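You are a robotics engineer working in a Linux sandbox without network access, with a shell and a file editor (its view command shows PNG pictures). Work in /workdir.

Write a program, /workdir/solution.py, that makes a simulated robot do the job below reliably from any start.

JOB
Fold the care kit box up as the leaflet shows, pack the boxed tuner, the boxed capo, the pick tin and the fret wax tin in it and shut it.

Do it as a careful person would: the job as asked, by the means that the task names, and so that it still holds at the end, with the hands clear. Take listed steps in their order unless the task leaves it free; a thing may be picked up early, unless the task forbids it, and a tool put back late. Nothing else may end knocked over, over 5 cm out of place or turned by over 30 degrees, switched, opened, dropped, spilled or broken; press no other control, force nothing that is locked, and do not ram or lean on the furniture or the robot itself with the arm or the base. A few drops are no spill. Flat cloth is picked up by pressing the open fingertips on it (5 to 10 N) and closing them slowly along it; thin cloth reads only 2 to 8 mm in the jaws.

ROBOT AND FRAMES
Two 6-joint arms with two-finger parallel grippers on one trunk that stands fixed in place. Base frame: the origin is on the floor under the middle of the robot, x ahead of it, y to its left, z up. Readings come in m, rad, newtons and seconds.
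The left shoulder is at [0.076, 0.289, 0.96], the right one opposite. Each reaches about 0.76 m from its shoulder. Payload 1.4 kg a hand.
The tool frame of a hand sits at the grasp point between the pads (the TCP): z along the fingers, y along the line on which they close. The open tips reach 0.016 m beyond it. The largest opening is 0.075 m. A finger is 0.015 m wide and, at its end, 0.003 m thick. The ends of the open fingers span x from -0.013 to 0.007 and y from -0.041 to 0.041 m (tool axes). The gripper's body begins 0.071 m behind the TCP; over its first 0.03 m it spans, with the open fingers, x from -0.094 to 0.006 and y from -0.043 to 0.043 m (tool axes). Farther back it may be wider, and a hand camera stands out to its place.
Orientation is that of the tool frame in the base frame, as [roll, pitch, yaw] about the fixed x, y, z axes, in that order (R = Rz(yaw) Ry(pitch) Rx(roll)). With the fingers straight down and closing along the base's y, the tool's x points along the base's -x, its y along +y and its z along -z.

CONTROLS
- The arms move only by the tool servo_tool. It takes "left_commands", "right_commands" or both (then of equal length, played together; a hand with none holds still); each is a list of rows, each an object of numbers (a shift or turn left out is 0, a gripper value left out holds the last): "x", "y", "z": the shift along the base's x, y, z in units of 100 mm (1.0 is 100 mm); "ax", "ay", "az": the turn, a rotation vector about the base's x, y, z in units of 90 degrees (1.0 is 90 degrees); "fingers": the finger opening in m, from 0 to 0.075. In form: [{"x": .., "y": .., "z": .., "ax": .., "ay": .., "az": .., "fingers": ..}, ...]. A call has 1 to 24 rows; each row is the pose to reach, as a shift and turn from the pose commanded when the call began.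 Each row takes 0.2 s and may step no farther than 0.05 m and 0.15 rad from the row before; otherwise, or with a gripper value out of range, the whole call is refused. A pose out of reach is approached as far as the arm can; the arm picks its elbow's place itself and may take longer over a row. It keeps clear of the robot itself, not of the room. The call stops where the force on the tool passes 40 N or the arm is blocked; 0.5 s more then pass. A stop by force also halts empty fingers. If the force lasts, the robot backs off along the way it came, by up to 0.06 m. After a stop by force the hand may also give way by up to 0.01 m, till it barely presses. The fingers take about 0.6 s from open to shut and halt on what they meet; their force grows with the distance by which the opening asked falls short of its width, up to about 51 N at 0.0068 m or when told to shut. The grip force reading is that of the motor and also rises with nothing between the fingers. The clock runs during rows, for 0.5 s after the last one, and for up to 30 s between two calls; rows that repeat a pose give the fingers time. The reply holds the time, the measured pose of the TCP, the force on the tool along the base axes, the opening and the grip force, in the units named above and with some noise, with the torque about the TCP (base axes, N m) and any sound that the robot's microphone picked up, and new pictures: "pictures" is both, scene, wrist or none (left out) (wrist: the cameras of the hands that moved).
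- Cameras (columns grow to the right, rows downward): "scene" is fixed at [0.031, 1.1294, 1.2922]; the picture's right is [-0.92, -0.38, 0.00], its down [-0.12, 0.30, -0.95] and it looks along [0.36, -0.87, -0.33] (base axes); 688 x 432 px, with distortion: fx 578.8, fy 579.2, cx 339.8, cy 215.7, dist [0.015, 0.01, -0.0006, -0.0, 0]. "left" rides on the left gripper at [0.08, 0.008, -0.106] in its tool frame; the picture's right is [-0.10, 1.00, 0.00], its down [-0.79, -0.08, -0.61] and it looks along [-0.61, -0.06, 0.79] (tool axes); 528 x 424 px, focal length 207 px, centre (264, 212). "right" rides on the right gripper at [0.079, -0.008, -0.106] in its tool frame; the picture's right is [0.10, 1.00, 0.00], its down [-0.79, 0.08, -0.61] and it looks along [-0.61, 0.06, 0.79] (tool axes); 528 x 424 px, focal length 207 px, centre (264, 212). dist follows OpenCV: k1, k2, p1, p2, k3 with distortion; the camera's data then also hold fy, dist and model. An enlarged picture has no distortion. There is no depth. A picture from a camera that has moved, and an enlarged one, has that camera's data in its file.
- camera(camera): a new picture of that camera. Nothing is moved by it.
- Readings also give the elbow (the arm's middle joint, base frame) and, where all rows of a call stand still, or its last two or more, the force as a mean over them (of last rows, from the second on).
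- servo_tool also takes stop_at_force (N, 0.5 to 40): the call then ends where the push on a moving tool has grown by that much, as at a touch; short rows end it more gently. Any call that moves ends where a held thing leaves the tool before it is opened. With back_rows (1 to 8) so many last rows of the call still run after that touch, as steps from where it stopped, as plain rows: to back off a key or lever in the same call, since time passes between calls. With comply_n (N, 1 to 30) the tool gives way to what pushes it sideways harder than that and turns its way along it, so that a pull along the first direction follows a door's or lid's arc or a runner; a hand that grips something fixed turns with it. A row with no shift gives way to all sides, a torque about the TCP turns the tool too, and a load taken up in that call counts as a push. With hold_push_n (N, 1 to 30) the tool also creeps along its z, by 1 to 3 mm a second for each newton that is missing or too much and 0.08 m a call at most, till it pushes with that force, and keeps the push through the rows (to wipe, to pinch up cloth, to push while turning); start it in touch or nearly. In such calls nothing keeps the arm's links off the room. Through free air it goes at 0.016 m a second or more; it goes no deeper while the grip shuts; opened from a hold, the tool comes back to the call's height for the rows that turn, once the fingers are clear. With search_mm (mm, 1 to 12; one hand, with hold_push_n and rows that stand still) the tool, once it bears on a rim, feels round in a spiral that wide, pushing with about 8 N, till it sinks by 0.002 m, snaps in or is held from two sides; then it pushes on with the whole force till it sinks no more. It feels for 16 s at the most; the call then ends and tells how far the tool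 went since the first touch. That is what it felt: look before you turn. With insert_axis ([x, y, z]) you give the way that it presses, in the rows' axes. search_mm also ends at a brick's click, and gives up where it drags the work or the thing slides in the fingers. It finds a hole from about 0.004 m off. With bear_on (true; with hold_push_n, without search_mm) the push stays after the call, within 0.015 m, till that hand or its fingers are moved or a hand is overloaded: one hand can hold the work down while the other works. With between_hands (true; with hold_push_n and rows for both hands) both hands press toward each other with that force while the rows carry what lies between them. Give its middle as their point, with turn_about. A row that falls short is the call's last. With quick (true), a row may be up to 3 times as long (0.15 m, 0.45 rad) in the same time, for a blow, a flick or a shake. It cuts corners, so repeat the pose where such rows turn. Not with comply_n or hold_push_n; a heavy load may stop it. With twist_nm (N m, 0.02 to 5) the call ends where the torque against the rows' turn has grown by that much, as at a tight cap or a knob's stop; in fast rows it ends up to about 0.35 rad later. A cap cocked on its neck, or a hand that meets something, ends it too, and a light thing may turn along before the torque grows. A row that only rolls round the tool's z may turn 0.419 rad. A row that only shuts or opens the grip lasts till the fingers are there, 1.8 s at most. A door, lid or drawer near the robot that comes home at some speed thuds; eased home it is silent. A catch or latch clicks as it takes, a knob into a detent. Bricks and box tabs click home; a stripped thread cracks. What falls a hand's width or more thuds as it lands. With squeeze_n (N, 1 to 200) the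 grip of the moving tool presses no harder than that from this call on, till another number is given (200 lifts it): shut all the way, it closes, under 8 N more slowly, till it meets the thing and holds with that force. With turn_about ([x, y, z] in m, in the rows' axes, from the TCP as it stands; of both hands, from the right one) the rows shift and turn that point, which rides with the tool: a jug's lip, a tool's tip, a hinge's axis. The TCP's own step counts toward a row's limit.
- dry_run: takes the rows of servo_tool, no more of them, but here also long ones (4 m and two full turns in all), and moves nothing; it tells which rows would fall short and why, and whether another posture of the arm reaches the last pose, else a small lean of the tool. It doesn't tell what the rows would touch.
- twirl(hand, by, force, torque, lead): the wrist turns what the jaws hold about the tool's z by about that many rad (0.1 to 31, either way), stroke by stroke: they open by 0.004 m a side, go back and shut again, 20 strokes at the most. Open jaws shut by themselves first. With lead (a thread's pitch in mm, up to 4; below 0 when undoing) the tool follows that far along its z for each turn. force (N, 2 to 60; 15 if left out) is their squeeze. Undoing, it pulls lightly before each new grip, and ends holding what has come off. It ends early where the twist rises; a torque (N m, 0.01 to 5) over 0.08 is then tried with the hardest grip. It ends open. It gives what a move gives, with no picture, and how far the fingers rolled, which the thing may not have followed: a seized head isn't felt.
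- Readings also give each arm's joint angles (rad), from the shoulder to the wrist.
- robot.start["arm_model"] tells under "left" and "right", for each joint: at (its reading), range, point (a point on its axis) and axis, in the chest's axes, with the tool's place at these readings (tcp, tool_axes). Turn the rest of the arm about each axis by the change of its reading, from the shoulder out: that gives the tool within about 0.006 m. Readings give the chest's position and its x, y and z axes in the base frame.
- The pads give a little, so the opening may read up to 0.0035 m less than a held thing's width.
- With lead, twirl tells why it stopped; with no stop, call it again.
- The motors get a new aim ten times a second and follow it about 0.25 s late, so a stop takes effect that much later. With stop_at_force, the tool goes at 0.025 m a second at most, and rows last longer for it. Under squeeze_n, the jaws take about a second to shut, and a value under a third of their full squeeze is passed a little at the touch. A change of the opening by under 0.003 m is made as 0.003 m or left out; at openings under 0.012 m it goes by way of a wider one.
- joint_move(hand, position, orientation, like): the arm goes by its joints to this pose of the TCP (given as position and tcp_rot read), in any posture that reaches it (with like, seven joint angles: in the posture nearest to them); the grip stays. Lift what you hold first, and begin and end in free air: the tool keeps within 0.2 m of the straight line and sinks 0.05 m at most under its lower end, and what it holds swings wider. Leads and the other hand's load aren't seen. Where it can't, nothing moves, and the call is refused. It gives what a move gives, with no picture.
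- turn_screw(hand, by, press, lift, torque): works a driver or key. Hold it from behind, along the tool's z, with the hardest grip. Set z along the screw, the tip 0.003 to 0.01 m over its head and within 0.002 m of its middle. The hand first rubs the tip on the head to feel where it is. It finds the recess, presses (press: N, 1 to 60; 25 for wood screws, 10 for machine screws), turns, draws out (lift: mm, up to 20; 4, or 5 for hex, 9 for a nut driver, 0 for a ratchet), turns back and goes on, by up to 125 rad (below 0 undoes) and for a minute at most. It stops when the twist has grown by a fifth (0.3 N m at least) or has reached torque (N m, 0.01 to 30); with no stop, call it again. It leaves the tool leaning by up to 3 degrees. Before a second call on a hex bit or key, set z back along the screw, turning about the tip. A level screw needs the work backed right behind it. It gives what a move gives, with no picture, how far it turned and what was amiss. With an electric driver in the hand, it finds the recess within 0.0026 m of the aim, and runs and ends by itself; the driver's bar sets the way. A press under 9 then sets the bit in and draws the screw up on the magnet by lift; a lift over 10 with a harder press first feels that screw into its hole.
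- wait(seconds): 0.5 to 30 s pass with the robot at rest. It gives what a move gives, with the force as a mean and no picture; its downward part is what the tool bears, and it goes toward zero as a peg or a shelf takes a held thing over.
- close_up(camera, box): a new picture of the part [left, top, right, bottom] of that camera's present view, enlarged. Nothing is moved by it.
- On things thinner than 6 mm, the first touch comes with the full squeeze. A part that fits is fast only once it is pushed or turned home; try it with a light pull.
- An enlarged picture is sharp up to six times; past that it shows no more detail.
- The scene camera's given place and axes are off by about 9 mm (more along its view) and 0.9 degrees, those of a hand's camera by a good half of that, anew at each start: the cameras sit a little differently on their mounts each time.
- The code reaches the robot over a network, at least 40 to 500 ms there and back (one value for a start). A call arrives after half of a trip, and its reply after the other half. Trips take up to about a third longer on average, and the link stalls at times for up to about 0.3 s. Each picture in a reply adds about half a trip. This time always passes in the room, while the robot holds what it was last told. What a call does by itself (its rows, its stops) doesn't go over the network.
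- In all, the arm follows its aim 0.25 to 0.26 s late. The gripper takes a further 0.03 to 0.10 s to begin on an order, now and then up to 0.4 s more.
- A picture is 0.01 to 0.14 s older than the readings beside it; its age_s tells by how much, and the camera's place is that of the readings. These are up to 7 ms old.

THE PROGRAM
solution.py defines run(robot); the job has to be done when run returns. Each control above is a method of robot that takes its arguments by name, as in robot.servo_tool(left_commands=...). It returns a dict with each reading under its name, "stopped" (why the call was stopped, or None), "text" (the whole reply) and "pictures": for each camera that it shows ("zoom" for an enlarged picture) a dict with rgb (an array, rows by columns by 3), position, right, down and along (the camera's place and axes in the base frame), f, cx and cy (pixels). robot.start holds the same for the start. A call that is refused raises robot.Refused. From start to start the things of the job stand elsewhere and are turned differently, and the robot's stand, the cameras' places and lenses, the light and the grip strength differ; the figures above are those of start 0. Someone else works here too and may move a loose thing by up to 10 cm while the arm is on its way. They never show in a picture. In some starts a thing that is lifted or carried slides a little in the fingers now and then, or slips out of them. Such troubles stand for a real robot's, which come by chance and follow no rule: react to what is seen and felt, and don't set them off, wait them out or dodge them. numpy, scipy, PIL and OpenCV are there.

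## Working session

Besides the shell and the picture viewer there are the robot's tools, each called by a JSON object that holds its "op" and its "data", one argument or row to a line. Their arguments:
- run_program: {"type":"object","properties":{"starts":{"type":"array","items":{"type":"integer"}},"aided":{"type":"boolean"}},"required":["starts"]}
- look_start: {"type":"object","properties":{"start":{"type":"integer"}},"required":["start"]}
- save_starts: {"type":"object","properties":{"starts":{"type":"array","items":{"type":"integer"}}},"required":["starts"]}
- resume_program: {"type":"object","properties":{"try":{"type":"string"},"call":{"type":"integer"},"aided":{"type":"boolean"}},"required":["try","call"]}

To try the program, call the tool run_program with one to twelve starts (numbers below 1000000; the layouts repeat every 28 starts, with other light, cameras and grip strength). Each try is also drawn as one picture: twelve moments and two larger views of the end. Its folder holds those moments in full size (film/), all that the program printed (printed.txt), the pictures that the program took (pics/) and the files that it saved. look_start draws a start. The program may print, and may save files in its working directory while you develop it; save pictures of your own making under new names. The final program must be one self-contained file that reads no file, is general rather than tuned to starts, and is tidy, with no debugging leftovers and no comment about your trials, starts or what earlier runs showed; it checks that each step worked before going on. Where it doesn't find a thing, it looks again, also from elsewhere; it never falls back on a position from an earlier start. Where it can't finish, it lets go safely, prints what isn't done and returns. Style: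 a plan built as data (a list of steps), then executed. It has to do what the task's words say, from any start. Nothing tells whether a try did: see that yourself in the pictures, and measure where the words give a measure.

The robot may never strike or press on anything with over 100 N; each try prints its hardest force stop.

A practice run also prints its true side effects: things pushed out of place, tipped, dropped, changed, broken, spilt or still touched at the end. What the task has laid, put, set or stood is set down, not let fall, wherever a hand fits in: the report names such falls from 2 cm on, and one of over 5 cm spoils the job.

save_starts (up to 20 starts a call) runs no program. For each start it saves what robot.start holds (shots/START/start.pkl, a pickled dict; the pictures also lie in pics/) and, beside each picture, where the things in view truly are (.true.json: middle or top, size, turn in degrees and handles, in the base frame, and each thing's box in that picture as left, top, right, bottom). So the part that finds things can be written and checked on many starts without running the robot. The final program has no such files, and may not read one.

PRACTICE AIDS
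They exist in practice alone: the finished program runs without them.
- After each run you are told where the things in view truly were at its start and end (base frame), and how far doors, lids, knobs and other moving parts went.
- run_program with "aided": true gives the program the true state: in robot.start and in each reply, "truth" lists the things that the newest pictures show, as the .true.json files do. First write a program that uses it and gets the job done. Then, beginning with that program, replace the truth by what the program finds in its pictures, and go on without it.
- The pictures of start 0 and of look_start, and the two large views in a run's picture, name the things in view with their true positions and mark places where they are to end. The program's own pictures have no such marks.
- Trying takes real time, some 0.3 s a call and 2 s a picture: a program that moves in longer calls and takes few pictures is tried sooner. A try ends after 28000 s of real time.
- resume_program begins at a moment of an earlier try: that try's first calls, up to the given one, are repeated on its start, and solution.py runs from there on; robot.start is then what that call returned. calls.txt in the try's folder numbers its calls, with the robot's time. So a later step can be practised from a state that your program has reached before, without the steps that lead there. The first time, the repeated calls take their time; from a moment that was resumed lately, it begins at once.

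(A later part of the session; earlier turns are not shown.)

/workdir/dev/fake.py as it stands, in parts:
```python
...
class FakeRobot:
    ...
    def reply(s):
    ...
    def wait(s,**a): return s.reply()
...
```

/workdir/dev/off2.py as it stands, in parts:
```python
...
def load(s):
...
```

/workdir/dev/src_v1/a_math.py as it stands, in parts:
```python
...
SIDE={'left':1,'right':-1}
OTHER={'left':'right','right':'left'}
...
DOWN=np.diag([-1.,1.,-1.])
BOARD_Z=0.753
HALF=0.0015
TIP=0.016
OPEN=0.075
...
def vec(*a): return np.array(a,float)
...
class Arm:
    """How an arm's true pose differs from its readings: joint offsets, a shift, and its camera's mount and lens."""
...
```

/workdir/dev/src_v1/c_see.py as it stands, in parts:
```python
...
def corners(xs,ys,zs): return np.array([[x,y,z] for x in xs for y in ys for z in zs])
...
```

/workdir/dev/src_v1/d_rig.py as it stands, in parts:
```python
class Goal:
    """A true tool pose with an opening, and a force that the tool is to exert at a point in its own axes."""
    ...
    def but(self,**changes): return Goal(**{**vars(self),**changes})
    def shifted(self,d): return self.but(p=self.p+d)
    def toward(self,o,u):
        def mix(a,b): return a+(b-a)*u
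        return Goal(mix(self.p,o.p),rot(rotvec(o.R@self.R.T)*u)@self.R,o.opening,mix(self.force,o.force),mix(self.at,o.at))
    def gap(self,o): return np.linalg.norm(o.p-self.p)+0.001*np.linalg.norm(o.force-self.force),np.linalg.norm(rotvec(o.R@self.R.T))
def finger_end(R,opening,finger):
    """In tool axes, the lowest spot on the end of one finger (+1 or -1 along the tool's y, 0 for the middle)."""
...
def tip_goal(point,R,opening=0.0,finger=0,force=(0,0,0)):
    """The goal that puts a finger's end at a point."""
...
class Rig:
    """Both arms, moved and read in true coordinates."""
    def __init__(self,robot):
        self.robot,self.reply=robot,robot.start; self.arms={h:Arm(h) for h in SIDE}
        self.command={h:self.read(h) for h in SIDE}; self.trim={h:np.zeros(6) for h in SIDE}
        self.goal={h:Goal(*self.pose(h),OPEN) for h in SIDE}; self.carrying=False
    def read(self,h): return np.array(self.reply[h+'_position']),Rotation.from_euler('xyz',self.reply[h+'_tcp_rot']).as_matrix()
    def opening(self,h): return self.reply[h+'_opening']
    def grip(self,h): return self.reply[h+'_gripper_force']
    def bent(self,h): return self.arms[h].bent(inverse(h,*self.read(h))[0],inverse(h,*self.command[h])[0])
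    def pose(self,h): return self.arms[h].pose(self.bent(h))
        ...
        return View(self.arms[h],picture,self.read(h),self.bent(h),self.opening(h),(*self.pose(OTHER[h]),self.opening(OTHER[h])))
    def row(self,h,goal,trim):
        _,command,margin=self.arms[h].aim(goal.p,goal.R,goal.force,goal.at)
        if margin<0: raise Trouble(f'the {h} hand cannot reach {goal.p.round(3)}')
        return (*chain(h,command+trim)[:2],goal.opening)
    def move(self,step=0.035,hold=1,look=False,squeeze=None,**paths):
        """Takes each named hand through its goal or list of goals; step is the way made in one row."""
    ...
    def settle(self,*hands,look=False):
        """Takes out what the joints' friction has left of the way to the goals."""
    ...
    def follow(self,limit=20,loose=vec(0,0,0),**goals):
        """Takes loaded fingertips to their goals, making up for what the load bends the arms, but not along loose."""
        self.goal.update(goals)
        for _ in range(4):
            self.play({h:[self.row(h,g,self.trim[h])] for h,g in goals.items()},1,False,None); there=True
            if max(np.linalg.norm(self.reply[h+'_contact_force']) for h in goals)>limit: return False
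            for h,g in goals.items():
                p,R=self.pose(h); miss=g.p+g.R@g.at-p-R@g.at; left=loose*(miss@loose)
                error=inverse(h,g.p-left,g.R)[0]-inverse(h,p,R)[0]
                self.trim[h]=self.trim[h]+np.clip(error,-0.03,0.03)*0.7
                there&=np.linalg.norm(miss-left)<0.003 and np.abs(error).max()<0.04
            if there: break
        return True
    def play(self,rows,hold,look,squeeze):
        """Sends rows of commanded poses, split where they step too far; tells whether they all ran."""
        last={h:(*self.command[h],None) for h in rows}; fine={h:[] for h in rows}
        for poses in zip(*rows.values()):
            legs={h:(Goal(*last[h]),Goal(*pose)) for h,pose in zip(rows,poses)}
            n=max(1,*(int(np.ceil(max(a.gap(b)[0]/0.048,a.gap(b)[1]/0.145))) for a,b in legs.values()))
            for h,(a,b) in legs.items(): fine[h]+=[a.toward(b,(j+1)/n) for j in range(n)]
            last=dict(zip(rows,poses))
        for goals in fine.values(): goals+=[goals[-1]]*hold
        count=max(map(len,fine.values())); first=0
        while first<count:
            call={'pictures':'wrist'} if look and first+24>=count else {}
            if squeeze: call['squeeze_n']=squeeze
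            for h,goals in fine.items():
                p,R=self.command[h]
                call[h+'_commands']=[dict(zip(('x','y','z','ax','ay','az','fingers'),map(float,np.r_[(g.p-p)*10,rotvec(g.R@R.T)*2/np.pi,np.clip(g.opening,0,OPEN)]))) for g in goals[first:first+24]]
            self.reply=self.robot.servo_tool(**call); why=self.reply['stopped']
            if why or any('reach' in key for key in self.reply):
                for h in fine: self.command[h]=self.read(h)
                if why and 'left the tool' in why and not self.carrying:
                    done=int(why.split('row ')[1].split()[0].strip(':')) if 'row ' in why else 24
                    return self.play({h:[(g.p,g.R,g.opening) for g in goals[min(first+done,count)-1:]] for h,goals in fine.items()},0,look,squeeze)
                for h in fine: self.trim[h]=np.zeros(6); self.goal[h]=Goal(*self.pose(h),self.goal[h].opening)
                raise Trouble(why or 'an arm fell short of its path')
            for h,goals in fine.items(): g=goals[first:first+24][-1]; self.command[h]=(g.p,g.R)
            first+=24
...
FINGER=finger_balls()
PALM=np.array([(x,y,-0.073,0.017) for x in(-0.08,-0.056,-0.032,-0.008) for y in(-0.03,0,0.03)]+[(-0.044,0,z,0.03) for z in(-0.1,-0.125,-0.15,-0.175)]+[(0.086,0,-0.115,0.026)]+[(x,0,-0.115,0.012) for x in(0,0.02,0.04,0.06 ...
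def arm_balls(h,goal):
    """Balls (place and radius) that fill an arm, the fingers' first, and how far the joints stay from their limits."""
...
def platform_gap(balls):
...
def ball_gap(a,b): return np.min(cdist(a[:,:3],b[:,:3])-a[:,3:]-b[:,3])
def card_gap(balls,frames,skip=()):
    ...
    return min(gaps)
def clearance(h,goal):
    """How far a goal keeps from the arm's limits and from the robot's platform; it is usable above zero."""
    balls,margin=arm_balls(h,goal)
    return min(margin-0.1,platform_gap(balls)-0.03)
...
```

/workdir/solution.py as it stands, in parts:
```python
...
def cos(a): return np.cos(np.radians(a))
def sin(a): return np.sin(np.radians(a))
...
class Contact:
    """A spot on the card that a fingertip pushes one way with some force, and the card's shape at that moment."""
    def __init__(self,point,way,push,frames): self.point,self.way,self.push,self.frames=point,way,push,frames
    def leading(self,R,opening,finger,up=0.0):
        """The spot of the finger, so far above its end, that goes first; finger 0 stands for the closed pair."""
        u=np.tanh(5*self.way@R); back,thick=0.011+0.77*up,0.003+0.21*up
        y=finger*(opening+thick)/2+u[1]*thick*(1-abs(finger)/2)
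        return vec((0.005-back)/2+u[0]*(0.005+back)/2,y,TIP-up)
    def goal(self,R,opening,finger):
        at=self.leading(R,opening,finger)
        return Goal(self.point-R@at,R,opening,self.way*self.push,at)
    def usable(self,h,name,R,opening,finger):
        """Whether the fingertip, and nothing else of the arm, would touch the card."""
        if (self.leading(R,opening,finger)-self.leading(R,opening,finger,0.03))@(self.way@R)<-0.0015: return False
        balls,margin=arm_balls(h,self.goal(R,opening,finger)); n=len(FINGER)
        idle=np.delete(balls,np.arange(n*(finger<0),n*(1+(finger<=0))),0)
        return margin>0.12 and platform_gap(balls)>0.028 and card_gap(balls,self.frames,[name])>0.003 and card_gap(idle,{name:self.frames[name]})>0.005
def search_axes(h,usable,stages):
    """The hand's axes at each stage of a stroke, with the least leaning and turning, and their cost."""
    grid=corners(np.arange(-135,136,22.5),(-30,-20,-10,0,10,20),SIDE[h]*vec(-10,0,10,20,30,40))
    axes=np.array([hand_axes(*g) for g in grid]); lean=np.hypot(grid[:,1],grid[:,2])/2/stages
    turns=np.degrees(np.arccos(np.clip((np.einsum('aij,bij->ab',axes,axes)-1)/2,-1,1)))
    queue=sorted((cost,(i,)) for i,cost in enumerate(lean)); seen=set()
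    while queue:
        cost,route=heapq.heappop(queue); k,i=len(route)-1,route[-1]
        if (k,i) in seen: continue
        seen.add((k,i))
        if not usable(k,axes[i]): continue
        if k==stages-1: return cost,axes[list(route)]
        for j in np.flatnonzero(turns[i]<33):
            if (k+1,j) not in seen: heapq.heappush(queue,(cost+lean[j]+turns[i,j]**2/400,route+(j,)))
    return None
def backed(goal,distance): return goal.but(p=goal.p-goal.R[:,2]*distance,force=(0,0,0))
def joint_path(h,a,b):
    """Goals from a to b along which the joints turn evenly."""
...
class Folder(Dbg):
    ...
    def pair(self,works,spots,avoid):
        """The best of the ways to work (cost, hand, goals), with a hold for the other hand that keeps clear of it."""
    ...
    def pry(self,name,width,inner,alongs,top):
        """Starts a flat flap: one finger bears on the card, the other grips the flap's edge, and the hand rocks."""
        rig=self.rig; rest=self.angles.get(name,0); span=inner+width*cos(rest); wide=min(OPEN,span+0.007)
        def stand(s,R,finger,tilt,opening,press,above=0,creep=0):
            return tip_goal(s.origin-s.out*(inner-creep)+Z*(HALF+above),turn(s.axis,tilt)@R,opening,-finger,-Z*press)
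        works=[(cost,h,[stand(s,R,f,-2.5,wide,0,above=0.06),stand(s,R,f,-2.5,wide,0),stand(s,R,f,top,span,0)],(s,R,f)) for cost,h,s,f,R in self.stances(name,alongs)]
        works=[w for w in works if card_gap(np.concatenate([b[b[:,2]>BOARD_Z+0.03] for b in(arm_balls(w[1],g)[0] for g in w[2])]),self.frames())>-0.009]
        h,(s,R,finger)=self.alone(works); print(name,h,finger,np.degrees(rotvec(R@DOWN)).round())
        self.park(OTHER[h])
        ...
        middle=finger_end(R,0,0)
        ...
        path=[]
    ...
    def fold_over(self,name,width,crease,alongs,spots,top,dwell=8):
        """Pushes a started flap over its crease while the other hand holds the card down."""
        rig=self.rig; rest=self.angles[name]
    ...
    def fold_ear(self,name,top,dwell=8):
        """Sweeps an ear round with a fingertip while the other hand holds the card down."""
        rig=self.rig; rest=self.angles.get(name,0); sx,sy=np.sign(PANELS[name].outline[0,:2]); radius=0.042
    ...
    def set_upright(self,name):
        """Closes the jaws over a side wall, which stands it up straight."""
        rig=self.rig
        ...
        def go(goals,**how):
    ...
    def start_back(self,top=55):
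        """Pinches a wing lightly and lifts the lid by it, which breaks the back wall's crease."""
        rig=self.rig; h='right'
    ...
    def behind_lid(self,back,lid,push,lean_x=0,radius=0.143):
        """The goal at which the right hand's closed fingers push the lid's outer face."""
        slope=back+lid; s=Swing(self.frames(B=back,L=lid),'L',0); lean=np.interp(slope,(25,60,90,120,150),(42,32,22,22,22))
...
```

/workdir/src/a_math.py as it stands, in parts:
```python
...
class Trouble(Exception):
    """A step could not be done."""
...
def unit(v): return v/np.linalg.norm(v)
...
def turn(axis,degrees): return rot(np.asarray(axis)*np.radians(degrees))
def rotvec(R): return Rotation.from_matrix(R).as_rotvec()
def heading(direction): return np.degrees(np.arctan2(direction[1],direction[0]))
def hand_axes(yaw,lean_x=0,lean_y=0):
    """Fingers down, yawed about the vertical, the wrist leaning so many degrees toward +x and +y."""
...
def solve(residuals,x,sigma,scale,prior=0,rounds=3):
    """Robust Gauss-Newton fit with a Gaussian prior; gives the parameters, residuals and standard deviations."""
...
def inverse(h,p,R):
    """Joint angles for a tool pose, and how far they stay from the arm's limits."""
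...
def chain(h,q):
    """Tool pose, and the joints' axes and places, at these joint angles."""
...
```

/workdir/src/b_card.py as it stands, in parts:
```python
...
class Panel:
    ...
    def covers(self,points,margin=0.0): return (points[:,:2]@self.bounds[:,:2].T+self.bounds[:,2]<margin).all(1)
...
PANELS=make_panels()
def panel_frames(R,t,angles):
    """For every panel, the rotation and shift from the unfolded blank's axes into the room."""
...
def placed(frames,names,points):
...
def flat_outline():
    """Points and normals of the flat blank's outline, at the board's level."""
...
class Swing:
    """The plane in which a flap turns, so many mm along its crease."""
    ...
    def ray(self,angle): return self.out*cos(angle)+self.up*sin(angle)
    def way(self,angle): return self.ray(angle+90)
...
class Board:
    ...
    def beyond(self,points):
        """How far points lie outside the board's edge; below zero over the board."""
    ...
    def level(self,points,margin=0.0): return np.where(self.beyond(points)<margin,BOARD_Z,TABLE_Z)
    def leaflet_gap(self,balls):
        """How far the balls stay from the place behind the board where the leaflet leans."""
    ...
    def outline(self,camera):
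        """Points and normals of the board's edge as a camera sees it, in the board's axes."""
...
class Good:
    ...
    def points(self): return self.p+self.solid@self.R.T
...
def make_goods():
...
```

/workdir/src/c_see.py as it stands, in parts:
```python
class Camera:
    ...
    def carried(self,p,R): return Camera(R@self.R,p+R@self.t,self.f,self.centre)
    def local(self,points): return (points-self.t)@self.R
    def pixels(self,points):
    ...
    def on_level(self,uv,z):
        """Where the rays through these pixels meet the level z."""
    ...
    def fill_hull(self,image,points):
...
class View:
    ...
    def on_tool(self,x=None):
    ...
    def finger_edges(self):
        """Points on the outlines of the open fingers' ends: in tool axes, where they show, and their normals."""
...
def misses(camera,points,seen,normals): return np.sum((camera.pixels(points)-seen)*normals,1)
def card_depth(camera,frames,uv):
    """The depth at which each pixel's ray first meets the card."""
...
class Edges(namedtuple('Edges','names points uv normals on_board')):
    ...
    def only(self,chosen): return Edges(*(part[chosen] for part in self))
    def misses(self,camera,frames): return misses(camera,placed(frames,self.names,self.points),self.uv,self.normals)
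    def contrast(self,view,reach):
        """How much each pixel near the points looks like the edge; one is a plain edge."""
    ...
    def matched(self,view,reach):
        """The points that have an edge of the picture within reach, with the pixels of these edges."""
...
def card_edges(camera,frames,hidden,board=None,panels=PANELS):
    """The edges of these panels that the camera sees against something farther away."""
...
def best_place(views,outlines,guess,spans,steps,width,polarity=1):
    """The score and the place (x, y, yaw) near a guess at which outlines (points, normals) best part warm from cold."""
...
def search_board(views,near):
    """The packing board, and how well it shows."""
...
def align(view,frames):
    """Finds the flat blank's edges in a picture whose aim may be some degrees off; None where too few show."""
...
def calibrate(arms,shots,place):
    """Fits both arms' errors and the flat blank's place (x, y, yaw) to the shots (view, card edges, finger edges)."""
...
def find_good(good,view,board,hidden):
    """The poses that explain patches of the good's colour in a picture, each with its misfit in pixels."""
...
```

```bash
cd /workdir && python3 - <<'E'
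s=open('src/d_rig.py').read()
s=s.replace("    def shifted(self,d): return self.but(p=self.p+d)\n","    def shifted(self,d): return self.but(p=self.p+d)\n    def eased(self): return self.but(force=(0,0,0))\n    def raised(self,height): return self.eased().shifted(Z*height)\n    def backed(self,distance): return self.eased().shifted(-self.R[:,2]*distance)\n")
s=s.replace("    def grip(self,h): return self.reply[h+'_gripper_force']\n","    def force(self,h): return np.linalg.norm(self.reply[h+'_contact_force'])\n")
s=s.replace("max(np.linalg.norm(self.reply[h+'_contact_force']) for h in goals)","max(map(self.force,goals))")
s=s.replace("self.carrying=False","self.carrying=False; self.heard=''")
s=s.replace("why=self.reply['stopped']\n","why=self.reply['stopped']; self.heard+=str(self.reply.get('heard',''))\n")
s=s.replace("    def row(self,h,goal,trim):","    def wait(self,seconds):\n        self.reply=self.robot.wait(seconds=seconds); self.heard+=str(self.reply.get('heard',''))\n    def row(self,h,goal,trim):")
i=s.index("def clearance(h,goal)")
s=s[:i]+'''def joint_path(h,a,b,step):
    """Goals from a to b along which the joints turn evenly."""
    qa,qb=inverse(h,a.p,a.R)[0],inverse(h,b.p,b.R)[0]; n=int(np.abs(qb-qa).max()/step)+1
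    return [Goal(*chain(h,qa+(qb-qa)*(i+1)/n)[:2],b.opening) for i in range(n)]
'''
open('src/d_rig.py','w').write(s)
E
cat >> src/c_see.py <<'E'
def family(name):
    """A panel and all that hang on it."""
    return [name]+[member for child,panel in PANELS.items() if panel.parent==name for member in family(child)]
class CardFit:
    """The box's place and fold angles, fitted to some pictures whose cameras may each be slightly off."""
    def __init__(self,views,board,solids,place,angles):
        self.views,self.board,self.place,self.angles=views,board,vec(*place),dict(angles)
        self.cameras=[view.camera() for view in views]; self.masks=[view.hidden(4,solids) for view in views]
    def frames(self,place=None,**angles):
        x,y,yaw=self.place if place is None else place
        return panel_frames(turn(Z,yaw),vec(x,y,BOARD_Z+HALF),{**self.angles,**angles})
    def edges(self,panels,**angles):
        frames=self.frames(**angles)
        return [card_edges(camera,frames,mask,self.board,panels) for camera,mask in zip(self.cameras,self.masks)]
    def support(self,panels,**angles):
        """For each point of these panels' edges, how well the pictures bear it out, from 0 to 1."""
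        return np.concatenate([np.clip(edges.contrast(view,1).max(1),0,1) for view,edges in zip(self.views,self.edges(panels,**angles))])
    def score(self,panels,**angles): return np.sum(self.support(panels,**angles)-0.5)
    def scan(self,name,span):
        """Takes the angle, up to span from the present one, that the pictures bear out best."""
        start=self.angles[name]; tried=np.arange(max(-4,start-span),start+span,2.0)
        self.angles[name]=max(tried,key=lambda a:self.score(family(name),**{name:a})-abs(a-start)*0.05)
    def refine(self,panels,loose,shift,reaches):
        """Fits the place, the cameras and the loose angles to the edges of these panels."""
        place,cameras,angles=self.place,self.cameras,self.angles; count=3+6*len(cameras)
        sigma=np.r_[shift,shift,shift*400,[0.001,0.001,0.001,0.005,0.005,0.005]*len(cameras),[4]*len(loose)]; x=np.zeros(len(sigma))
        def state(x):
            return place+x[:3],[c.moved(d) for c,d in zip(cameras,x[3:count].reshape(-1,6))],{**angles,**{n:angles[n]+d for n,d in zip(loose,x[count:])}}
        def residuals(x):
            place,cameras,angles=state(x); frames=self.frames(place,**angles)
            return np.concatenate([edges.misses(camera,frames)*np.where(edges.on_board,0.6,0.3) for edges,camera in zip(found,cameras)])
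        for reach in reaches:
            found=[edges.matched(view,reach) for view,edges in zip(self.views,self.edges(panels))]
            x=solve(residuals,x,sigma,reach/5,rounds=2)[0]; self.place,self.cameras,self.angles=state(x)
    def search(self,panels,span):
        """Looks for the box anywhere within span of its last place."""
        R,t=turn(Z,self.place[2]),vec(*self.place[:2],0); outlines=[]
        for camera,edges in zip(self.cameras,self.edges(panels)):
            edges=edges.only(edges.on_board); room=placed(self.frames(),edges.names,edges.points)
            normals=camera.on_level(edges.uv+edges.normals,BOARD_Z)-camera.on_level(edges.uv,BOARD_Z)
            outlines.append((((room-t)@R)[::2],(normals@R/np.linalg.norm(normals,axis=1)[:,None])[::2]))
        self.place=vec(*best_place(self.views,outlines,self.place,(span,span,span*250),(span/16,span/16,span*30),span/16+0.002)[1])
E
cat > src/e_job.py <<'E'
class Job:
    """What is known of the table, and the moves and looks that all steps share."""
    def __init__(self,robot):
        self.rig=Rig(robot); self.goods=make_goods(); self.angles=dict.fromkeys(PANELS,0.0)
        self.board=None; self.load=None; self.sights={}; self.put_box(0.43,0.08,0)
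    def put_box(self,x,y,yaw): self.place,self.R,self.t=vec(x,y,yaw),turn(Z,yaw),vec(x,y,BOARD_Z+HALF)
    def at(self,x,y,z=0):
        """A point given in mm from the middle of the box's floor."""
        return self.t+self.R@vec(x,y,z)/1000+Z*HALF
    def axes(self,yaw,lean_x=0,lean_y=0): return self.R@hand_axes(yaw,lean_x,lean_y)
    def frames(self,**angles): return panel_frames(self.R,self.t,{**self.angles,**angles})
    def lying(self,but=None): return [good for good in self.goods.values() if good.p is not None and good is not but]
    def slack(self,balls,margin,but=None):
        """How far an arm stays from its limits, the platform, the leaflet and the goods; it is usable above zero."""
        gaps=[(margin-0.12)/10,platform_gap(balls)-0.028]+[good.gap(balls)-0.002 for good in self.lying(but)]
        return min(gaps+[self.board.leaflet_gap(balls)-0.005] if self.board else gaps)
    def reaches(self,h,*goals,but=None): return all(self.slack(*arm_balls(h,goal),but)>0 for goal in goals)
    def route(self,h,goal):
        """The lowest way up, across and down to a goal that keeps clear of everything, or else the one that does so best."""
        here=self.rig.goal[h].eased(); frames=self.frames(); other=arm_balls(OTHER[h],self.rig.goal[OTHER[h]])[0]; routes=[]
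        def room(g,across):
            balls,margin=arm_balls(h,g); gaps=[(margin-0.03)/5,platform_gap(balls)-0.024,ball_gap(balls,other)-0.029]
            if across:
                if self.load and self.load[0]==h: balls=np.r_[balls,np.c_[g.p+self.load[1]@g.R.T,np.zeros(len(self.load[1]))]]
                gaps+=[card_gap(balls,frames)-0.014,np.min(balls[:,2]-balls[:,3])-BOARD_Z-0.015,self.slack(balls,1)+0.004]+[good.gap(balls)-0.012 for good in self.lying()]
            return min(gaps)
        for high in(0.8,0.83,0.86,0.9,0.95,1.0):
            a,b=(g.raised(max(0,high-g.p[2])) for g in(here,goal))
            for across in(joint_path(h,a,b,0.06),[a.toward(b,u) for u in np.linspace(0,1,int(a.gap(b)[0]/0.02+a.gap(b)[1]/0.1)+2)]):
                least=min(room(a,True),room(b,True),room(here.toward(a,0.5),False),room(goal.toward(b,0.5),False))
                if least>-0.01: least=min(least,*(room(g,True) for g in across))
                routes.append((least,[a,a]+across[3:-1:4]+[b,b,goal]))
                if least>0: return routes[-1]
        return max(routes,key=lambda route:route[0])
    def travel(self,h,goal,look=False):
        room,path=self.route(h,goal)
        if room<-0.003 and goal.gap(parked(h))[0]>0.01 and not self.load:
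            self.park(h); room,path=self.route(h,goal)
        if room<-0.01: raise Trouble(f'the {h} hand has no clear way')
        self.rig.move(**{h:path},step=0.04,look=look)
    def park(self,*hands):
        for h in hands:
            if self.rig.goal[h].gap(parked(h))[0]>0.01: self.travel(h,parked(h))
    def view_from(self,h,goal):
        """Takes a picture from a goal, with the other hand out of the way."""
        self.park(OTHER[h]); self.travel(h,goal); self.rig.move(**{h:goal},look=True)
        return self.rig.view(h)
    def vantages(self,target,distance):
        """Hands and goals from which a point shows ahead of the open fingers, with what it costs to go there."""
        frames=self.frames()
        for h,s in SIDE.items():
            for yaw in range(-135,136,45):
                for lean_x,lean_y in((0,0),(-22,0),(22,0),(0,25),(0,-22),(-20,22),(-35,0)):
                    R=hand_axes(yaw,lean_x,s*lean_y); goal=Goal(target-R[:,2]*distance,R,OPEN); balls,margin=arm_balls(h,goal)
                    if self.slack(balls,margin)>0.003 and card_gap(balls,frames)>0.025:
                        yield np.hypot(lean_x,lean_y)/40+goal.gap(parked(h))[0]*3+abs(yaw)/150,h,goal
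    def outlooks(self,names):
        """Hands and goals for looking at the box, first those from which the angles of these panels show best."""
        frames=self.frames(); middles=[t+R@PANELS[name].outline.mean(0) for name,(R,t) in frames.items() if name in names]
        turned=[(name,self.frames(**{name:self.angles[name]+5})) for name in names]; found=[]
        for cost,h,goal in self.vantages(np.mean(middles or [self.at(0,-30,20)],0),0.1 if names else 0.15):
            mount,mask=self.sights[h]; camera=mount.carried(goal.p,goal.R); edges=card_edges(camera,frames,mask,self.board)
            shows=[np.sum(np.minimum(np.abs(edges.misses(camera,other))/4,1)*(1+edges.on_board)) for name,other in turned]
            found.append((np.sum(np.sqrt(shows))/max(1,len(names))*2+np.sqrt(np.sum(0.2+edges.on_board))-cost,h,goal,camera.t))
        taken=[]
        for _,h,goal,eye in sorted(found,key=lambda f:-f[0]):
            if all(np.linalg.norm(eye-before)>0.1 for before in taken):
                taken.append(eye)
                yield h,goal
    def card_fit(self,views): return CardFit(views,self.board,[good.points() for good in self.lying()],self.place,self.angles)
    def measure(self,views,names,guesses):
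        """Fits the box's place and the named angles to pictures, from each guess at the angles; tells whether it shows."""
        fit=self.card_fit(views); fixed=[name for name in PANELS if not any(name in family(other) for other in names)] or list(PANELS)
        fit.refine(fixed,[],0.008,(12,7,4,3))
        if np.mean(np.r_[0,fit.support(fixed)])<0.5:
            fit=self.card_fit(views); fit.search(fixed,0.12); fit.search(fixed,0.03); fit.refine(fixed,[],0.008,(8,5,3,3))
        results=[]
        for guess in guesses:
            fit.angles={**self.angles,**guess}
            for name in names*(1+(len(names)>1)): fit.scan(name,100 if len(guesses)==1 else 16)
            results.append((fit.score(PANELS),fit.angles))
        fit.angles=max(results,key=lambda result:result[0])[1]
        fit.refine(PANELS,[name for name in PANELS if name in names or fit.angles[name]>8],0.003,(3,2))
        shows=np.mean(np.r_[0,fit.support(PANELS)])>0.5
        if shows: self.put_box(*fit.place); self.angles=fit.angles
        return shows
    def inspect(self,*names,guesses=({},)):
        """Looks at the box from two sides, and from others if need be, for its place and the angles of these panels."""
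        views=[]
        for h,goal in itertools.islice(self.outlooks(names),5):
            views.append(self.view_from(h,goal))
            if len(views)>1 and self.measure(views[-2:],names,guesses): return
        raise Trouble('the box does not show')
    def confirm(self,h):
        """Makes sure by the hand's picture that the box is still in its place, and corrects that place."""
        fit=self.card_fit([self.rig.view(h)]); fit.refine(PANELS,[],0.003,(6,4,3)); support=fit.support(PANELS)
        if len(support)<40: return
        if support.mean()<0.45: raise Trouble('the box is not where it was')
        self.put_box(*fit.place)
    def spot(self,view,good,near=None):
        """Finds a good in a picture, if near is given only close to that point; tells whether it shows."""
        hidden=view.hidden(4); frames=self.frames()
        for name,(R,t) in frames.items():
            if self.angles[name]>30 and near is not None and card_depth(view.camera(),{name:(R,t)},view.camera().pixels(near+good.solid)).min()<view.camera().local(near)[2]:
                view.camera().fill_hull(hidden,PANELS[name].outline@R.T+t)
        found=[f for f in find_good(good,view,self.board,hidden) if f[0]<1.7 and (near is None or np.linalg.norm(f[1]-near)<0.13)]
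        if found: _,good.p,good.R=min(found,key=lambda f:f[0])
        return bool(found)
    def glance(self,target,distance,tried):
        """A picture of a point from the nearest vantage that is unlike those tried."""
        for _,h,goal in sorted(self.vantages(target,distance),key=lambda v:v[0]):
            if all(goal.gap(before)[0]>0.08 or goal.gap(before)[1]>1.2 for before in tried):
                tried.append(goal)
                return self.view_from(h,goal)
        return None
    def seek(self,good):
        """Looks for a good where it was last seen, and then all over the table."""
        spots=[self.board.t+self.board.R@vec(x,y,BOARD_Z) for y in(0.34,-0.34,0.1,-0.1) for x in(-0.07,0.07)]; tried=[]
        last,good.p=good.p,None
        if last is not None: spots=[last]*2+sorted(spots,key=lambda spot:np.linalg.norm(spot-last))
        for target in spots+[self.at(0,0)]+spots:
            view=self.glance(target,0.17,tried)
            if view and self.spot(view,good): return
        raise Trouble(f'the {good.name} does not show')
def parked(h): return Goal((0.34,0.42*SIDE[h],0.95),DOWN,OPEN)
def find_blank(job):
    """Finds the flat blank and learns from pictures of it how the arms and their cameras truly stand."""
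    rig=job.rig; job.board=None; job.sights={}; shots=[]
    for arm in rig.arms.values(): arm.x=Arm.PRIOR.copy()
    def views():
        yield [rig.view(h) for h in SIDE]
        for y in(0.1,-0.05,0.25): yield [job.view_from('left' if y>0 else 'right',Goal((0.34,y,1.0),DOWN,OPEN))]
    for pictures in views():
        score,place=max(best_place([view],[flat_outline()],(0.44,0.08,0),(0.2,0.32,27),(0.008,0.008,4.5),0.01) for view in pictures)
        if score>0.08: break
    else: raise Trouble('the blank does not show')
    job.put_box(*place)
    for h,s in SIDE.items():
        job.park(OTHER[h]); count=len(shots)
        for x,y,z,yaw,lean_x,lean_y in((0,0.05,0.92,0,0,0),(-0.02,-0.03,0.85,40,-20,-15),(0,0.13,0.85,0,-10,30),(-0.09,0.05,0.84,-70,15,10),(0.08,0,0.84,-90,-28,0),(0,0,0.87,-100,-5,20)):
            wish=Goal((place[0]+x,place[1]-0.04+s*y,z),hand_axes(s*yaw,lean_x,s*lean_y),OPEN)
            goals=(wish.toward(wish.but(p=vec(0.38,0.2*s,z)),u) for u in np.linspace(0,1,21))
            for goal in itertools.islice((g for g in goals if job.reaches(h,g)),1):
                rig.move(**{h:goal},step=0.045,hold=2,look=True); view=rig.view(h); edges=align(view,job.frames())
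                if edges: shots.append((view,edges,view.finger_edges()))
        if len(shots)<count+4: raise Trouble(f'the {h} camera does not show the blank well')
    place,miss=calibrate(rig.arms,shots,place); job.put_box(*place)
    for h in SIDE: rig.goal[h]=Goal(*rig.pose(h),OPEN); rig.trim[h]=np.zeros(6)
    job.pictures=[view for view,_,_ in shots]
    for view in job.pictures:
        view.other=(vec(0,0,5),DOWN,OPEN); job.sights[view.arm.h]=(view.on_tool(),view.hidden(6))
    job.inspect()
    return miss<0.5 and np.all(np.abs(job.place-place)<(0.004,0.004,1.5))
def find_goods(job):
    """Finds the packing board and the four goods."""
    views=[job.glance(vec(job.t[0]-0.02,job.t[1]-0.06+y,BOARD_Z),0.22,[]) for y in(-0.32,0.32)]; views=[view for view in views if view]
    board,score=search_board(job.pictures[::2]+views*2,job.t[:2]-(0,0.05))
    if score<0.02: return False
    job.board=board
    for good in job.goods.values():
        if not any(job.spot(view,good) for view in views): job.seek(good)
    return True
E
cat > src/f_fold.py <<'E'
Flap=namedtuple('Flap','width inner crease alongs spots top rest')
SIDE_ALONGS=[('left',35),('right',-35)]
WING_ALONGS=[('right',-215),('left',-200)]
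FLAPS={'N':Flap(0.048,0.021,0.147,SIDE_ALONGS,[('base',x,y) for x in(45,25,0) for y in(-50,50)],133,78),
       'F':Flap(0.048,0.021,0.147,SIDE_ALONGS,[('base',x,y) for x in(-55,-30,0) for y in(-50,50)],133,78),
       'I':Flap(0.0454,0.015,0.16,[('left',-22),('left',22)],[],0,0),
       'NW':Flap(0.04,0.021,0.13,WING_ALONGS,[('L',30,-140),('L',0,-140),('B',0,-115)],156,93),
       'FW':Flap(0.04,0.021,0.13,WING_ALONGS,[('L',-30,-140),('L',0,-140),('B',0,-115)],156,93),
       'LF':Flap(0.04,0.021,0.155,[('right',-10),('right',15)],[('L',0,-150),('L',0,-135)],106,63)}
DWELL=8
Work=namedtuple('Work','cost hand goals how')
def cheapest(job,works):
    """The cheapest of the ways to work that its hand can reach."""
    for work in sorted(works,key=lambda w:w.cost):
        if job.reaches(work.hand,*work.goals): return work
    raise Trouble('it is out of reach')
def holds(job,h,spots,shapes):
    """Ways for a fingertip to press on one of the spots while the card takes these shapes: cost, goal and the arm's balls."""
    s=SIDE[h]; found=[]
    for rank,(name,x,y) in enumerate(spots):
        R,t=job.frames()[name]; point=t+R@vec(x/1000,y/1000,HALF)
        for yaw,lean_x,lean_y in corners((-90,-45,0,45,90),(-20,0,15),(0,15,30,42)):
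            goal=tip_goal(point,job.axes(-s*yaw,lean_x,s*lean_y)); balls,margin=arm_balls(h,goal)
            if job.slack(balls,margin)>0 and job.reaches(h,goal.raised(0.05)):
                room=min(card_gap(balls[balls[:,2]>point[2]+0.008],frames) for frames in shapes)
                if room>0.004: found.append((rank*4+np.hypot(lean_x,lean_y)/3-min(room,0.012)*1000,goal,balls))
    return sorted(found,key=lambda hold:hold[0])
def paired(job,works,spots,shapes):
    """The cheapest of the ways to work, with a hold for the other hand that keeps clear of it."""
    options={}; pairs=[]
    for work in sorted(works,key=lambda w:w.cost):
        h=work.hand
        if pairs and work.cost>min(pair[0] for pair in pairs)+12: break
        if not job.reaches(h,*work.goals): continue
        if h not in options: options[h]=holds(job,OTHER[h],spots,shapes)
        swept=np.concatenate([arm_balls(h,goal)[0] for goal in work.goals])
        pairs+=itertools.islice(((work.cost+cost,work,hold) for cost,hold,balls in options[h] if ball_gap(swept,balls)>0.033),1)
    if not pairs: raise Trouble('the two hands cannot reach it together')
    return min(pairs,key=lambda pair:pair[0])[1:]
def bear_down(job,h,hold,wanted=27):
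    """Sets a fingertip on the card and presses till the readings tell the wanted force."""
    rig=job.rig; job.travel(h,hold.raised(0.008)); push=11
    for _ in range(3):
        rig.move(**{h:hold.but(force=-Z*push)},step=0.008); lack=wanted-rig.force(h)
        if lack<4: break
        push+=lack*0.6
def approach(job,h,goal):
    """Takes a hand to a goal above the box, and makes sure from there that the box has stayed in its place."""
    job.park(OTHER[h]); job.travel(h,goal); job.rig.move(**{h:goal},look=True); before=job.place; job.confirm(h)
    return job.t-vec(*before[:2],job.t[2])
def stances(job,name,alongs):
    """Ways to stand with the jaws across a flap: cost, hand, swing, the outer finger and the hand's axes."""
    for rank,(h,along) in enumerate(alongs):
        swing=Swing(job.frames(),name,along)
        for finger in(1,-1):
            across=unit(swing.out*[1,1,0])*finger; upright=np.array([np.cross(across,-Z),across,-Z]).T
            for lean in(0,12,-12,22,-22,32,-32):
                R=turn(swing.out,lean)@upright
                yield rank*2+abs(lean)+np.linalg.norm(rotvec(R@DOWN))*3,h,swing,finger,R
def station(job,name):
    """The box's place for work on its near side ('out', wholly on the board) or on its far side ('home', in reach)."""
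    board=job.board; x,y,_=board.local(vec(0.402,0.03,0)); y=np.clip(y,-0.06,0.18); x=np.clip(x,-0.115,0.015)
    if name=='out': x=max(x,-0.018)
    return vec(*(board.t+board.R@vec(x,y,0))[:2],board.yaw)
def slide(job,name):
    """Slides the box to a station under a fingertip of each hand."""
    rig=job.rig; x,y,yaw=target=station(job,name)
    def there(): return np.all(np.abs(job.place-target)<(0.007,0.015,2.5))
    if there(): return True
    shift,twist=vec(x,y,job.t[2]),turn(Z,yaw-job.place[2]); paths={}
    def moved(goal): return goal.but(p=shift+twist@(goal.p-job.t),R=twist@goal.R)
    for h,spots in(('right',[('L',0,-200),('L',0,-170),('L',0,-140)]),('left',[('base',0,y) for y in(25,0,-25)])):
        others=[arm_balls(OTHER[h],path[1])[0] for path in paths.values()]
        works=[Work(cost,h,[moved(goal),moved(goal).raised(0.06)],goal) for cost,goal,balls in holds(job,h,spots,[job.frames()]) if all(ball_gap(balls,other)>0.035 for other in others)]
        a=cheapest(job,works).how; b=moved(a); pull=(b.p-a.p)*min(3/np.linalg.norm(b.p-a.p),300)
        paths[h]=[a.raised(0.008),a.but(force=-Z*9),a.but(force=pull-Z*9),b.but(force=pull-Z*9)]
    approach(job,'left',paths['left'][0].raised(0.07)); job.travel('right',paths['right'][0]); job.travel('left',paths['left'][0])
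    rig.move(**{h:path[1:] for h,path in paths.items()},step=0.01,hold=0)
    rig.follow(loose=Z,**{h:path[-1] for h,path in paths.items()})
    rig.move(**{h:[Goal(*rig.pose(h),0).raised(height) for height in(0.004,0.06)] for h in paths},step=0.02)
    job.put_box(*target); job.inspect()
    return there()
def pry(job,name):
    """Starts a flat flap: one finger bears on the card, the other grips the flap's edge, and the hand rocks."""
    rig=job.rig; width,inner=FLAPS[name][:2]; names=('T','I') if name=='I' else (name,); rest=sum(job.angles[n] for n in names)
    if rest>13.5: return True
    top=33 if name=='I' else 27; span=inner+width*cos(rest); wide=min(OPEN,span+0.007)
    def stand(swing,R,finger,tilt,opening,press=0,creep=0):
        return tip_goal(swing.origin-swing.out*(inner-creep)+Z*HALF,turn(swing.axis,tilt)@R,opening,-finger,-Z*press)
    works=[Work(cost,h,[stand(s,R,f,-2.5,wide).raised(0.06),stand(s,R,f,-2.5,wide),stand(s,R,f,top,span)],(s,R,f)) for cost,h,s,f,R in stances(job,name,FLAPS[name].alongs)]
    def clear(h,goal):
        balls=arm_balls(h,goal)[0]
        return card_gap(balls[balls[:,2]>BOARD_Z+0.03],job.frames())>-0.009
    _,h,goals,how=cheapest(job,[work for work in works if all(clear(work.hand,goal) for goal in work.goals)])
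    how[0].origin=how[0].origin+approach(job,h,goals[0])
    rig.move(**{h:stand(*how,-2.5,wide).raised(0.006)}); rig.settle(h); middle=finger_end(how[1],0,0)
    rig.move(**{h:stand(*how,-2.5,wide,24).but(at=middle)},step=0.008,hold=0)
    rig.move(**{h:stand(*how,-2.5,span,24).but(at=middle,opening=span-0.005)},squeeze=22,hold=3); path=[]
    for u in np.linspace(0,1,6):
        rise=(width*sin(rest+3)+inner*sin(top*u))/width; gap=inner*cos(top*u)+width*np.sqrt(1-rise**2)-0.005*u
        path.append(stand(*how,top*u,gap,24,0.005*u).but(opening=gap-0.005))
    rig.move(**{h:path},hold=3); free=stand(*how,top,OPEN,20,0.005)
    rig.move(**{h:[free,free,free.raised(0.003),stand(*how,0,OPEN).raised(0.06)]},squeeze=200)
    job.angles[name]+=16; job.inspect(*names)
    return sum(job.angles[n] for n in names)>13.5
def fold_over(job,name):
    """Pushes a started flap over its crease while the other hand holds the card down."""
    rig=job.rig; width,_,crease,alongs,spots,top,wanted=FLAPS[name]; rest=job.angles[name]
    if rest>wanted-9: return True
    if rest<10: return pry(job,name) and fold_over(job,name)
    def route(swing,R,finger):
        R=turn(swing.axis,-7)@R; radius=width-0.011
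        def on_edge(a):
            force=swing.way(a)*(0.017*crease*(a-rest/2)/width+0.3)-swing.ray(a)*np.interp(a,(30,55),(5,0))
            return tip_goal(swing.back(a,width)-Z*min(0.012,width*sin(rest)-0.002),R,0.06,finger,force)
        def on_face(a): return tip_goal(swing.back(a,radius),R,0.06,finger,swing.way(a)*(0.013*crease*a/radius))
        beside=on_edge(rest).eased().shifted(swing.out*0.007)
        return [beside.raised(0.045),beside]+[on_edge(a) for a in np.linspace(rest,85,8)]+[on_face(a) for a in np.linspace(95,top,6)]
    works=[Work(cost,h,[path[0].raised(0.02),path[1],path[9],path[-1]],path) for cost,h,s,f,R in stances(job,name,alongs) for path in[route(s,R,f)]]
    (_,h,_,path),hold=paired(job,works,spots,[job.frames(**{name:a}) for a in(rest,90,top)])
    shift=approach(job,h,path[0]); path=[goal.shifted(shift) for goal in path]; bear_down(job,OTHER[h],hold)
    rig.move(**{h:path[1:7]},step=0.008,hold=0); rig.move(**{h:path[7:-1]},step=0.012,hold=0); rig.follow(**{h:path[-1]}); rig.wait(DWELL)
    rig.move(**{h:[goal.eased() for goal in path[:-8:-1]]+[path[-7].raised(0.04)]})
    job.angles[name]=wanted; job.park(OTHER[h]); job.inspect(name)
    return job.angles[name]>wanted-9
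class Contact:
    """A spot on the card that a fingertip pushes one way with some force, and the card's shape at that moment."""
    def __init__(self,point,way,push,frames): self.point,self.way,self.push,self.frames=point,way,push,frames
    def leading(self,R,opening,finger,up=0.0):
        """The spot of the finger, so far above its end, that goes first; finger 0 stands for the closed pair."""
        u=np.tanh(5*self.way@R); back,thick=0.011+0.77*up,0.003+0.21*up
        return vec((0.005-back)/2+u[0]*(0.005+back)/2,finger*(opening+thick)/2+u[1]*thick*(1-abs(finger)/2),TIP-up)
    def goal(self,R,opening,finger):
        at=self.leading(R,opening,finger)
        return Goal(self.point-R@at,R,opening,self.way*self.push,at)
    def usable(self,job,h,name,R,opening,finger):
        """Whether the fingertip, and nothing else of the arm, would touch the card."""
        if (self.leading(R,opening,finger)-self.leading(R,opening,finger,0.03))@(self.way@R)<-0.0015: return False
        balls,margin=arm_balls(h,self.goal(R,opening,finger)); n=len(FINGER)
        idle=np.delete(balls,np.arange(n*(finger<0),n*(1+(finger<=0))),0)
        return job.slack(balls,margin)>0 and card_gap(balls,self.frames,[name])>0.003 and card_gap(idle,{name:self.frames[name]})>0.005
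def search_axes(h,usable,stages):
    """The cost and the hand's axes at each stage of a stroke, with the least leaning and turning; None if there are none."""
    grid=corners(np.arange(-135,136,22.5),(-30,-20,-10,0,10,20),SIDE[h]*vec(-10,0,10,20,30,40))
    axes=np.array([hand_axes(*g) for g in grid]); lean=np.hypot(grid[:,1],grid[:,2])/2/stages
    turns=np.degrees(np.arccos(np.clip((np.einsum('aij,bij->ab',axes,axes)-1)/2,-1,1)))
    queue=sorted((cost,(i,)) for i,cost in enumerate(lean)); seen=set()
    while queue:
        cost,route=heapq.heappop(queue); k,i=len(route)-1,route[-1]
        if (k,i) in seen: continue
        seen.add((k,i))
        if not usable(k,axes[i]): continue
        if k==stages-1: return cost,axes[list(route)]
        for j in np.flatnonzero(turns[i]<33):
            if (k+1,j) not in seen: heapq.heappush(queue,(cost+lean[j]+turns[i,j]**2/400,route+(j,)))
    return None
def fold_ear(job,name):
    """Sweeps an ear round with a fingertip while the other hand holds the card down."""
    rig=job.rig; side=name[0]; rest=job.angles[name]; sx,sy=np.sign(PANELS[name].outline[0,:2]); radius,top=0.042,135
    if rest>68: return True
    def contact(a,off=0.0):
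        frames=job.frames(**{name:a,side:np.interp(a,(60,130),(88,78))}); swing=Swing(frames,name,sx*104)
        return Contact(swing.back(a,radius)-swing.way(a)*off,swing.way(a),0 if off else 0.001*(a-rest)/radius+0.5,frames)
    keys=np.linspace(rest,top,6); contacts=[contact(a) for a in keys]; works=[]
    for h,how in itertools.product(SIDE,((0,0),(0.034,1),(0.034,-1))):
        found=search_axes(h,lambda k,R:contacts[k].usable(job,h,name,R,*how),len(keys))
        if found:
            goals=[c.goal(R,*how) for c,R in zip(contacts,found[1])]
            works.append(Work((SIDE[h]!=sy)*10+found[0],h,[goals[0].raised(0.06),*goals],(found[1],*how)))
    spots=[('L',-20,-170),('L',-20,-240)] if sy>0 else [('W',-20,105),('L',-20,-250),('LF',-20,-290)]
    (_,h,_,(axes,*how)),hold=paired(job,works,spots,[job.frames(**{name:a}) for a in(rest,90,top)])
    between=Slerp(keys,Rotation.from_matrix(axes))
    def goal(a,off=0.0): return contact(a,off).goal(between(a).as_matrix(),*how)
    def beside(): return contact(rest,0.012+0.046*cos(job.angles[side])).goal(axes[0],0.06*abs(how[1]),how[1])
    approach(job,h,beside().raised(0.05)); bear_down(job,OTHER[h],hold)
    rig.move(**{h:[beside(),goal(rest,0.012)]+[goal(a) for a in np.linspace(rest,top,16)]},step=0.012,hold=0); rig.wait(DWELL)
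    back=[goal(a,0.006) for a in np.linspace(top,max(rest,top/2),5)]; rig.move(**{h:back+[back[-1].raised(0.07)]})
    job.angles.update({name:82,side:70}); job.park(OTHER[h]); job.inspect(side,name)
    return job.angles[name]>68
def set_upright(job,name):
    """Closes the jaws over a side wall, which stands it up straight."""
    rig=job.rig
    if job.angles[name]>76: return True
    def stand(swing,R,opening,out=0.0): return tip_goal(swing.origin+swing.out*out+Z*0.012,turn(swing.axis,3)@R,opening)
    works=[Work(cost,h,[stand(s,R,0.05,0.01).raised(0.06),stand(s,R,0.05)],(s,R)) for cost,h,s,_,R in stances(job,name,[('left',15),('right',-15)])]
    _,h,goals,how=cheapest(job,[work for work in works if card_gap(arm_balls(work.hand,work.goals[1])[0],job.frames(),[name])>0.003])
    how[0].origin=how[0].origin+approach(job,h,goals[0])
    rig.move(**{h:stand(*how,0.05,0.01)},step=0.02,hold=0); rig.move(**{h:[stand(*how,0.03)]+[stand(*how,0.004)]*2},squeeze=22,hold=3); rig.wait(DWELL)
    rig.move(**{h:[stand(*how,0.04)]*3+[stand(*how,0.04).raised(0.08)]},squeeze=200)
    job.angles[name]=79; job.inspect(name)
    return job.angles[name]>73
LOCKED={'W':90,'T':80,'I':99,'F':89,'N':89,'FF':90,'NF':90}
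def roll_front(job):
    """Rolls the front wall up and over the ears with one finger; the other finger then presses its tabs home."""
    rig=job.rig; h='left'; wide=0.065; ahead=job.R[:,1]; now=[job.angles[name] for name in'WTI']; sides={name:job.angles[name] for name in('F','N','FF','NF')}
    if sum(now)>255: return True
    def on_inner(wall,top,inner,push,lean,yaw=0,opening=0.0):
        swing=Swing(job.frames(W=wall,T=top,I=inner),'I',-20); slope=wall+top+inner
        point=swing.back(inner,0.0454)-swing.ray(inner+max(0,72-slope))*0.012; point[2]=max(point[2],BOARD_Z+0.003)
        R=turn(Z,yaw)@job.axes(0,0,lean); at=vec(0.005,-opening/2-0.003*(slope<190),TIP)
        return Goal(point-R@at,R,opening,swing.way(inner+max(0,55-slope))*push,at)
    def on_top(y,z,yaw,out,down):
        R=turn(Z,yaw)@job.axes(0,0,-28); at=vec(-0.003,wide/2,TIP)
        return Goal(job.at(37,y,z)-R@at,R,wide,ahead*out-Z*down,at)
    curl=[on_inner(0,0,0,0,40).shifted(ahead*d) for d in(0.012,-0.008)]+[on_inner(*k) for k in((0,12,12,5,36),(0,18,18,4,28),(2,22,30,4,22),(4,23,44,4,20))]
    rise=[on_inner(*k) for k in((6,23,58,4,20),(22,23,56,4,19),(40,22,54,3,15),(58,22,52,3,10),(72,22,55,3,6),(74,23,68,4,3),(76,23,84,5,0)) if sum(k[:3])>sum(now)]
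    if sum(now)>45: curl=[on_inner(*now,0,np.interp(sum(now),(45,150),(25,8))).shifted(ahead*0.02)]
    tuck=[on_inner(*k) for k in((78,23,86,5,-10,-25),(79,23,88,5,-18,-45,0.02),(80,23,92,5,-24,-52,0.042),(82,23,98,5,-28,-55,wide),(86,22,112,5,-28,-56,wide),(88,22,120,5,-28,-60,wide))]
    press=[on_top(*k) for k in((79,56,-61,3.7,4),(79,54,-62,3.7,7),(79,54,-65,3,12),(78,54,-69,2,16),(77,53,-73,1,18),(75,52,-77,0,20),(73,50,-81,0,21),(71,49,-85,0,22),(70,48,-88,0,24))]
    hold=paired(job,[Work(0,h,[curl[0].raised(0.05),curl[0],*rise],None)],[('base',x,y) for y in(-20,-35,-50) for x in(0,20,-20)],[job.frames()])[1]
    later=paired(job,[Work(0,h,[*tuck,press[-1]],None)],[('L',-20,-170),('L',-20,-240)],[job.frames()])[1]
    approach(job,h,curl[0].raised(0.05)); bear_down(job,'right',hold); rig.move(left=curl,step=0.01,hold=0)
    rising=all(rig.follow(left=goal) for goal in rise)
    rig.move(right=hold.backed(0.09)); bear_down(job,'right',later,15); rig.heard=''
    if rising and all(rig.follow(left=goal) for goal in tuck):
        for goal in press:
            if not rig.follow(left=goal,limit=34,loose=Z) or rig.heard.count('click')>1: break
        rig.wait(2); back=[goal.raised(0.004) for goal in tuck[:2:-1]]; rig.move(left=back,step=0.008,hold=0)
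    rig.move(left=rig.goal[h].raised(0.07),step=0.02); sprung={'W':52,'T':20,'I':72,**sides}
    job.angles.update(LOCKED if 'click' in rig.heard else sprung); job.park('right'); job.inspect('W','T','I',guesses=(LOCKED,sprung,{'W':20,'T':15,'I':40,**sides}))
    return sum(job.angles[name] for name in'WTI')>255
def start_back(job):
    """Pinches a wing lightly and lifts the lid by it, which breaks the back wall's crease."""
    rig=job.rig; h='right'; top=55; rest=job.angles['B']
    if rest>14: return True
    def pinch(name,finger,lean,back,opening=0.0):
        R,t=job.frames(B=back)[name]; outward=PANELS[name].outward; point=t+R@(outward*0.11+vec(0,-0.232,0))
        across=R[:,2]*finger*outward[0]; fingers=turn(job.R[:,0],-lean-back*0.55)@-Z; fingers=unit(fingers-across*(fingers@across))
        return Goal(point-fingers*0.004,np.array([np.cross(across,fingers),across,fingers]).T,opening)
    works=[Work(abs(how[2]+10)+(how[0]=='FW')*3,h,[pinch(*how,rest,0.03).backed(0.05),pinch(*how,rest,0.03),pinch(*how,top,0.03)],how) for how in itertools.product(('NW','FW'),(1,-1),(-10,-20,0))]
    works=[work for work in works if all(card_gap(arm_balls(h,goal)[0],job.frames(B=a),[work.how[0]])>0.003 for goal,a in zip(work.goals[1:],(rest,top)))]
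    (_,_,goals,how),hold=paired(job,works,[('base',0,-10),('base',0,20)],[job.frames()])
    approach(job,h,goals[0]); bear_down(job,'left',hold,15)
    rig.move(right=pinch(*how,rest,0.03),step=0.02); rig.move(right=pinch(*how,rest),squeeze=8,hold=6)
    rig.move(right=[pinch(*how,a) for a in np.linspace(rest,top,8)],step=0.02); rig.wait(DWELL)
    rig.move(right=[pinch(*how,a) for a in np.linspace(top,top*0.45,4)],step=0.02); free=pinch(*how,top*0.45,0.03)
    rig.move(right=[free]*4+[free.backed(0.06)],squeeze=200)
    job.angles['B']=20; job.park('left'); job.inspect('B')
    return job.angles['B']>14
def behind_lid(job,back,lid,push,radius=0.143):
    """The goal at which the right hand's closed fingers push the lid's outer face."""
    slope=back+lid; swing=Swing(job.frames(B=back,L=lid),'L',0); lean=np.interp(slope,(25,60,90),(42,32,22))
    point=swing.back(lid,radius)-swing.ray(lid+max(0,100-lean-slope))*0.016; R=job.axes(0,0,-lean); at=vec(-0.003,0.003*(slope<170),TIP)
    return Goal(point-R@at,R,0.0,swing.way(lid)*push,at)
def raise_back(job):
    """Pushes the lid up from behind till the back wall stands, and lets it spring back half way."""
    rig=job.rig; back,lid=job.angles['B'],job.angles['L']
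    if back>36: return True
    hold=paired(job,[Work(0,'right',[behind_lid(job,a,lid,0) for a in(back,60,90)],None)],[('base',0,-10),('base',0,20),('base',0,40)],[job.frames(B=a) for a in(back,92)])[1]
    approach(job,'right',behind_lid(job,back-8,lid,0).backed(0.045).raised(0.05)); bear_down(job,'left',hold,15)
    start=behind_lid(job,back-8,lid,0); path=[behind_lid(job,a,lid+8,1.5) for a in np.linspace(back,90,8)]
    rig.move(right=[start.backed(0.045),start]+path,step=0.02); rig.follow(right=path[-1]); rig.wait(DWELL)
    away=[behind_lid(job,a,lid,0) for a in np.linspace(90,42,5)]; rig.move(right=away+[away[-1].backed(0.06)],step=0.02)
    job.angles['B']=45; job.park('right','left'); job.inspect('B')
    return job.angles['B']>36
SHUT={'B':88,'L':93,'LF':87}
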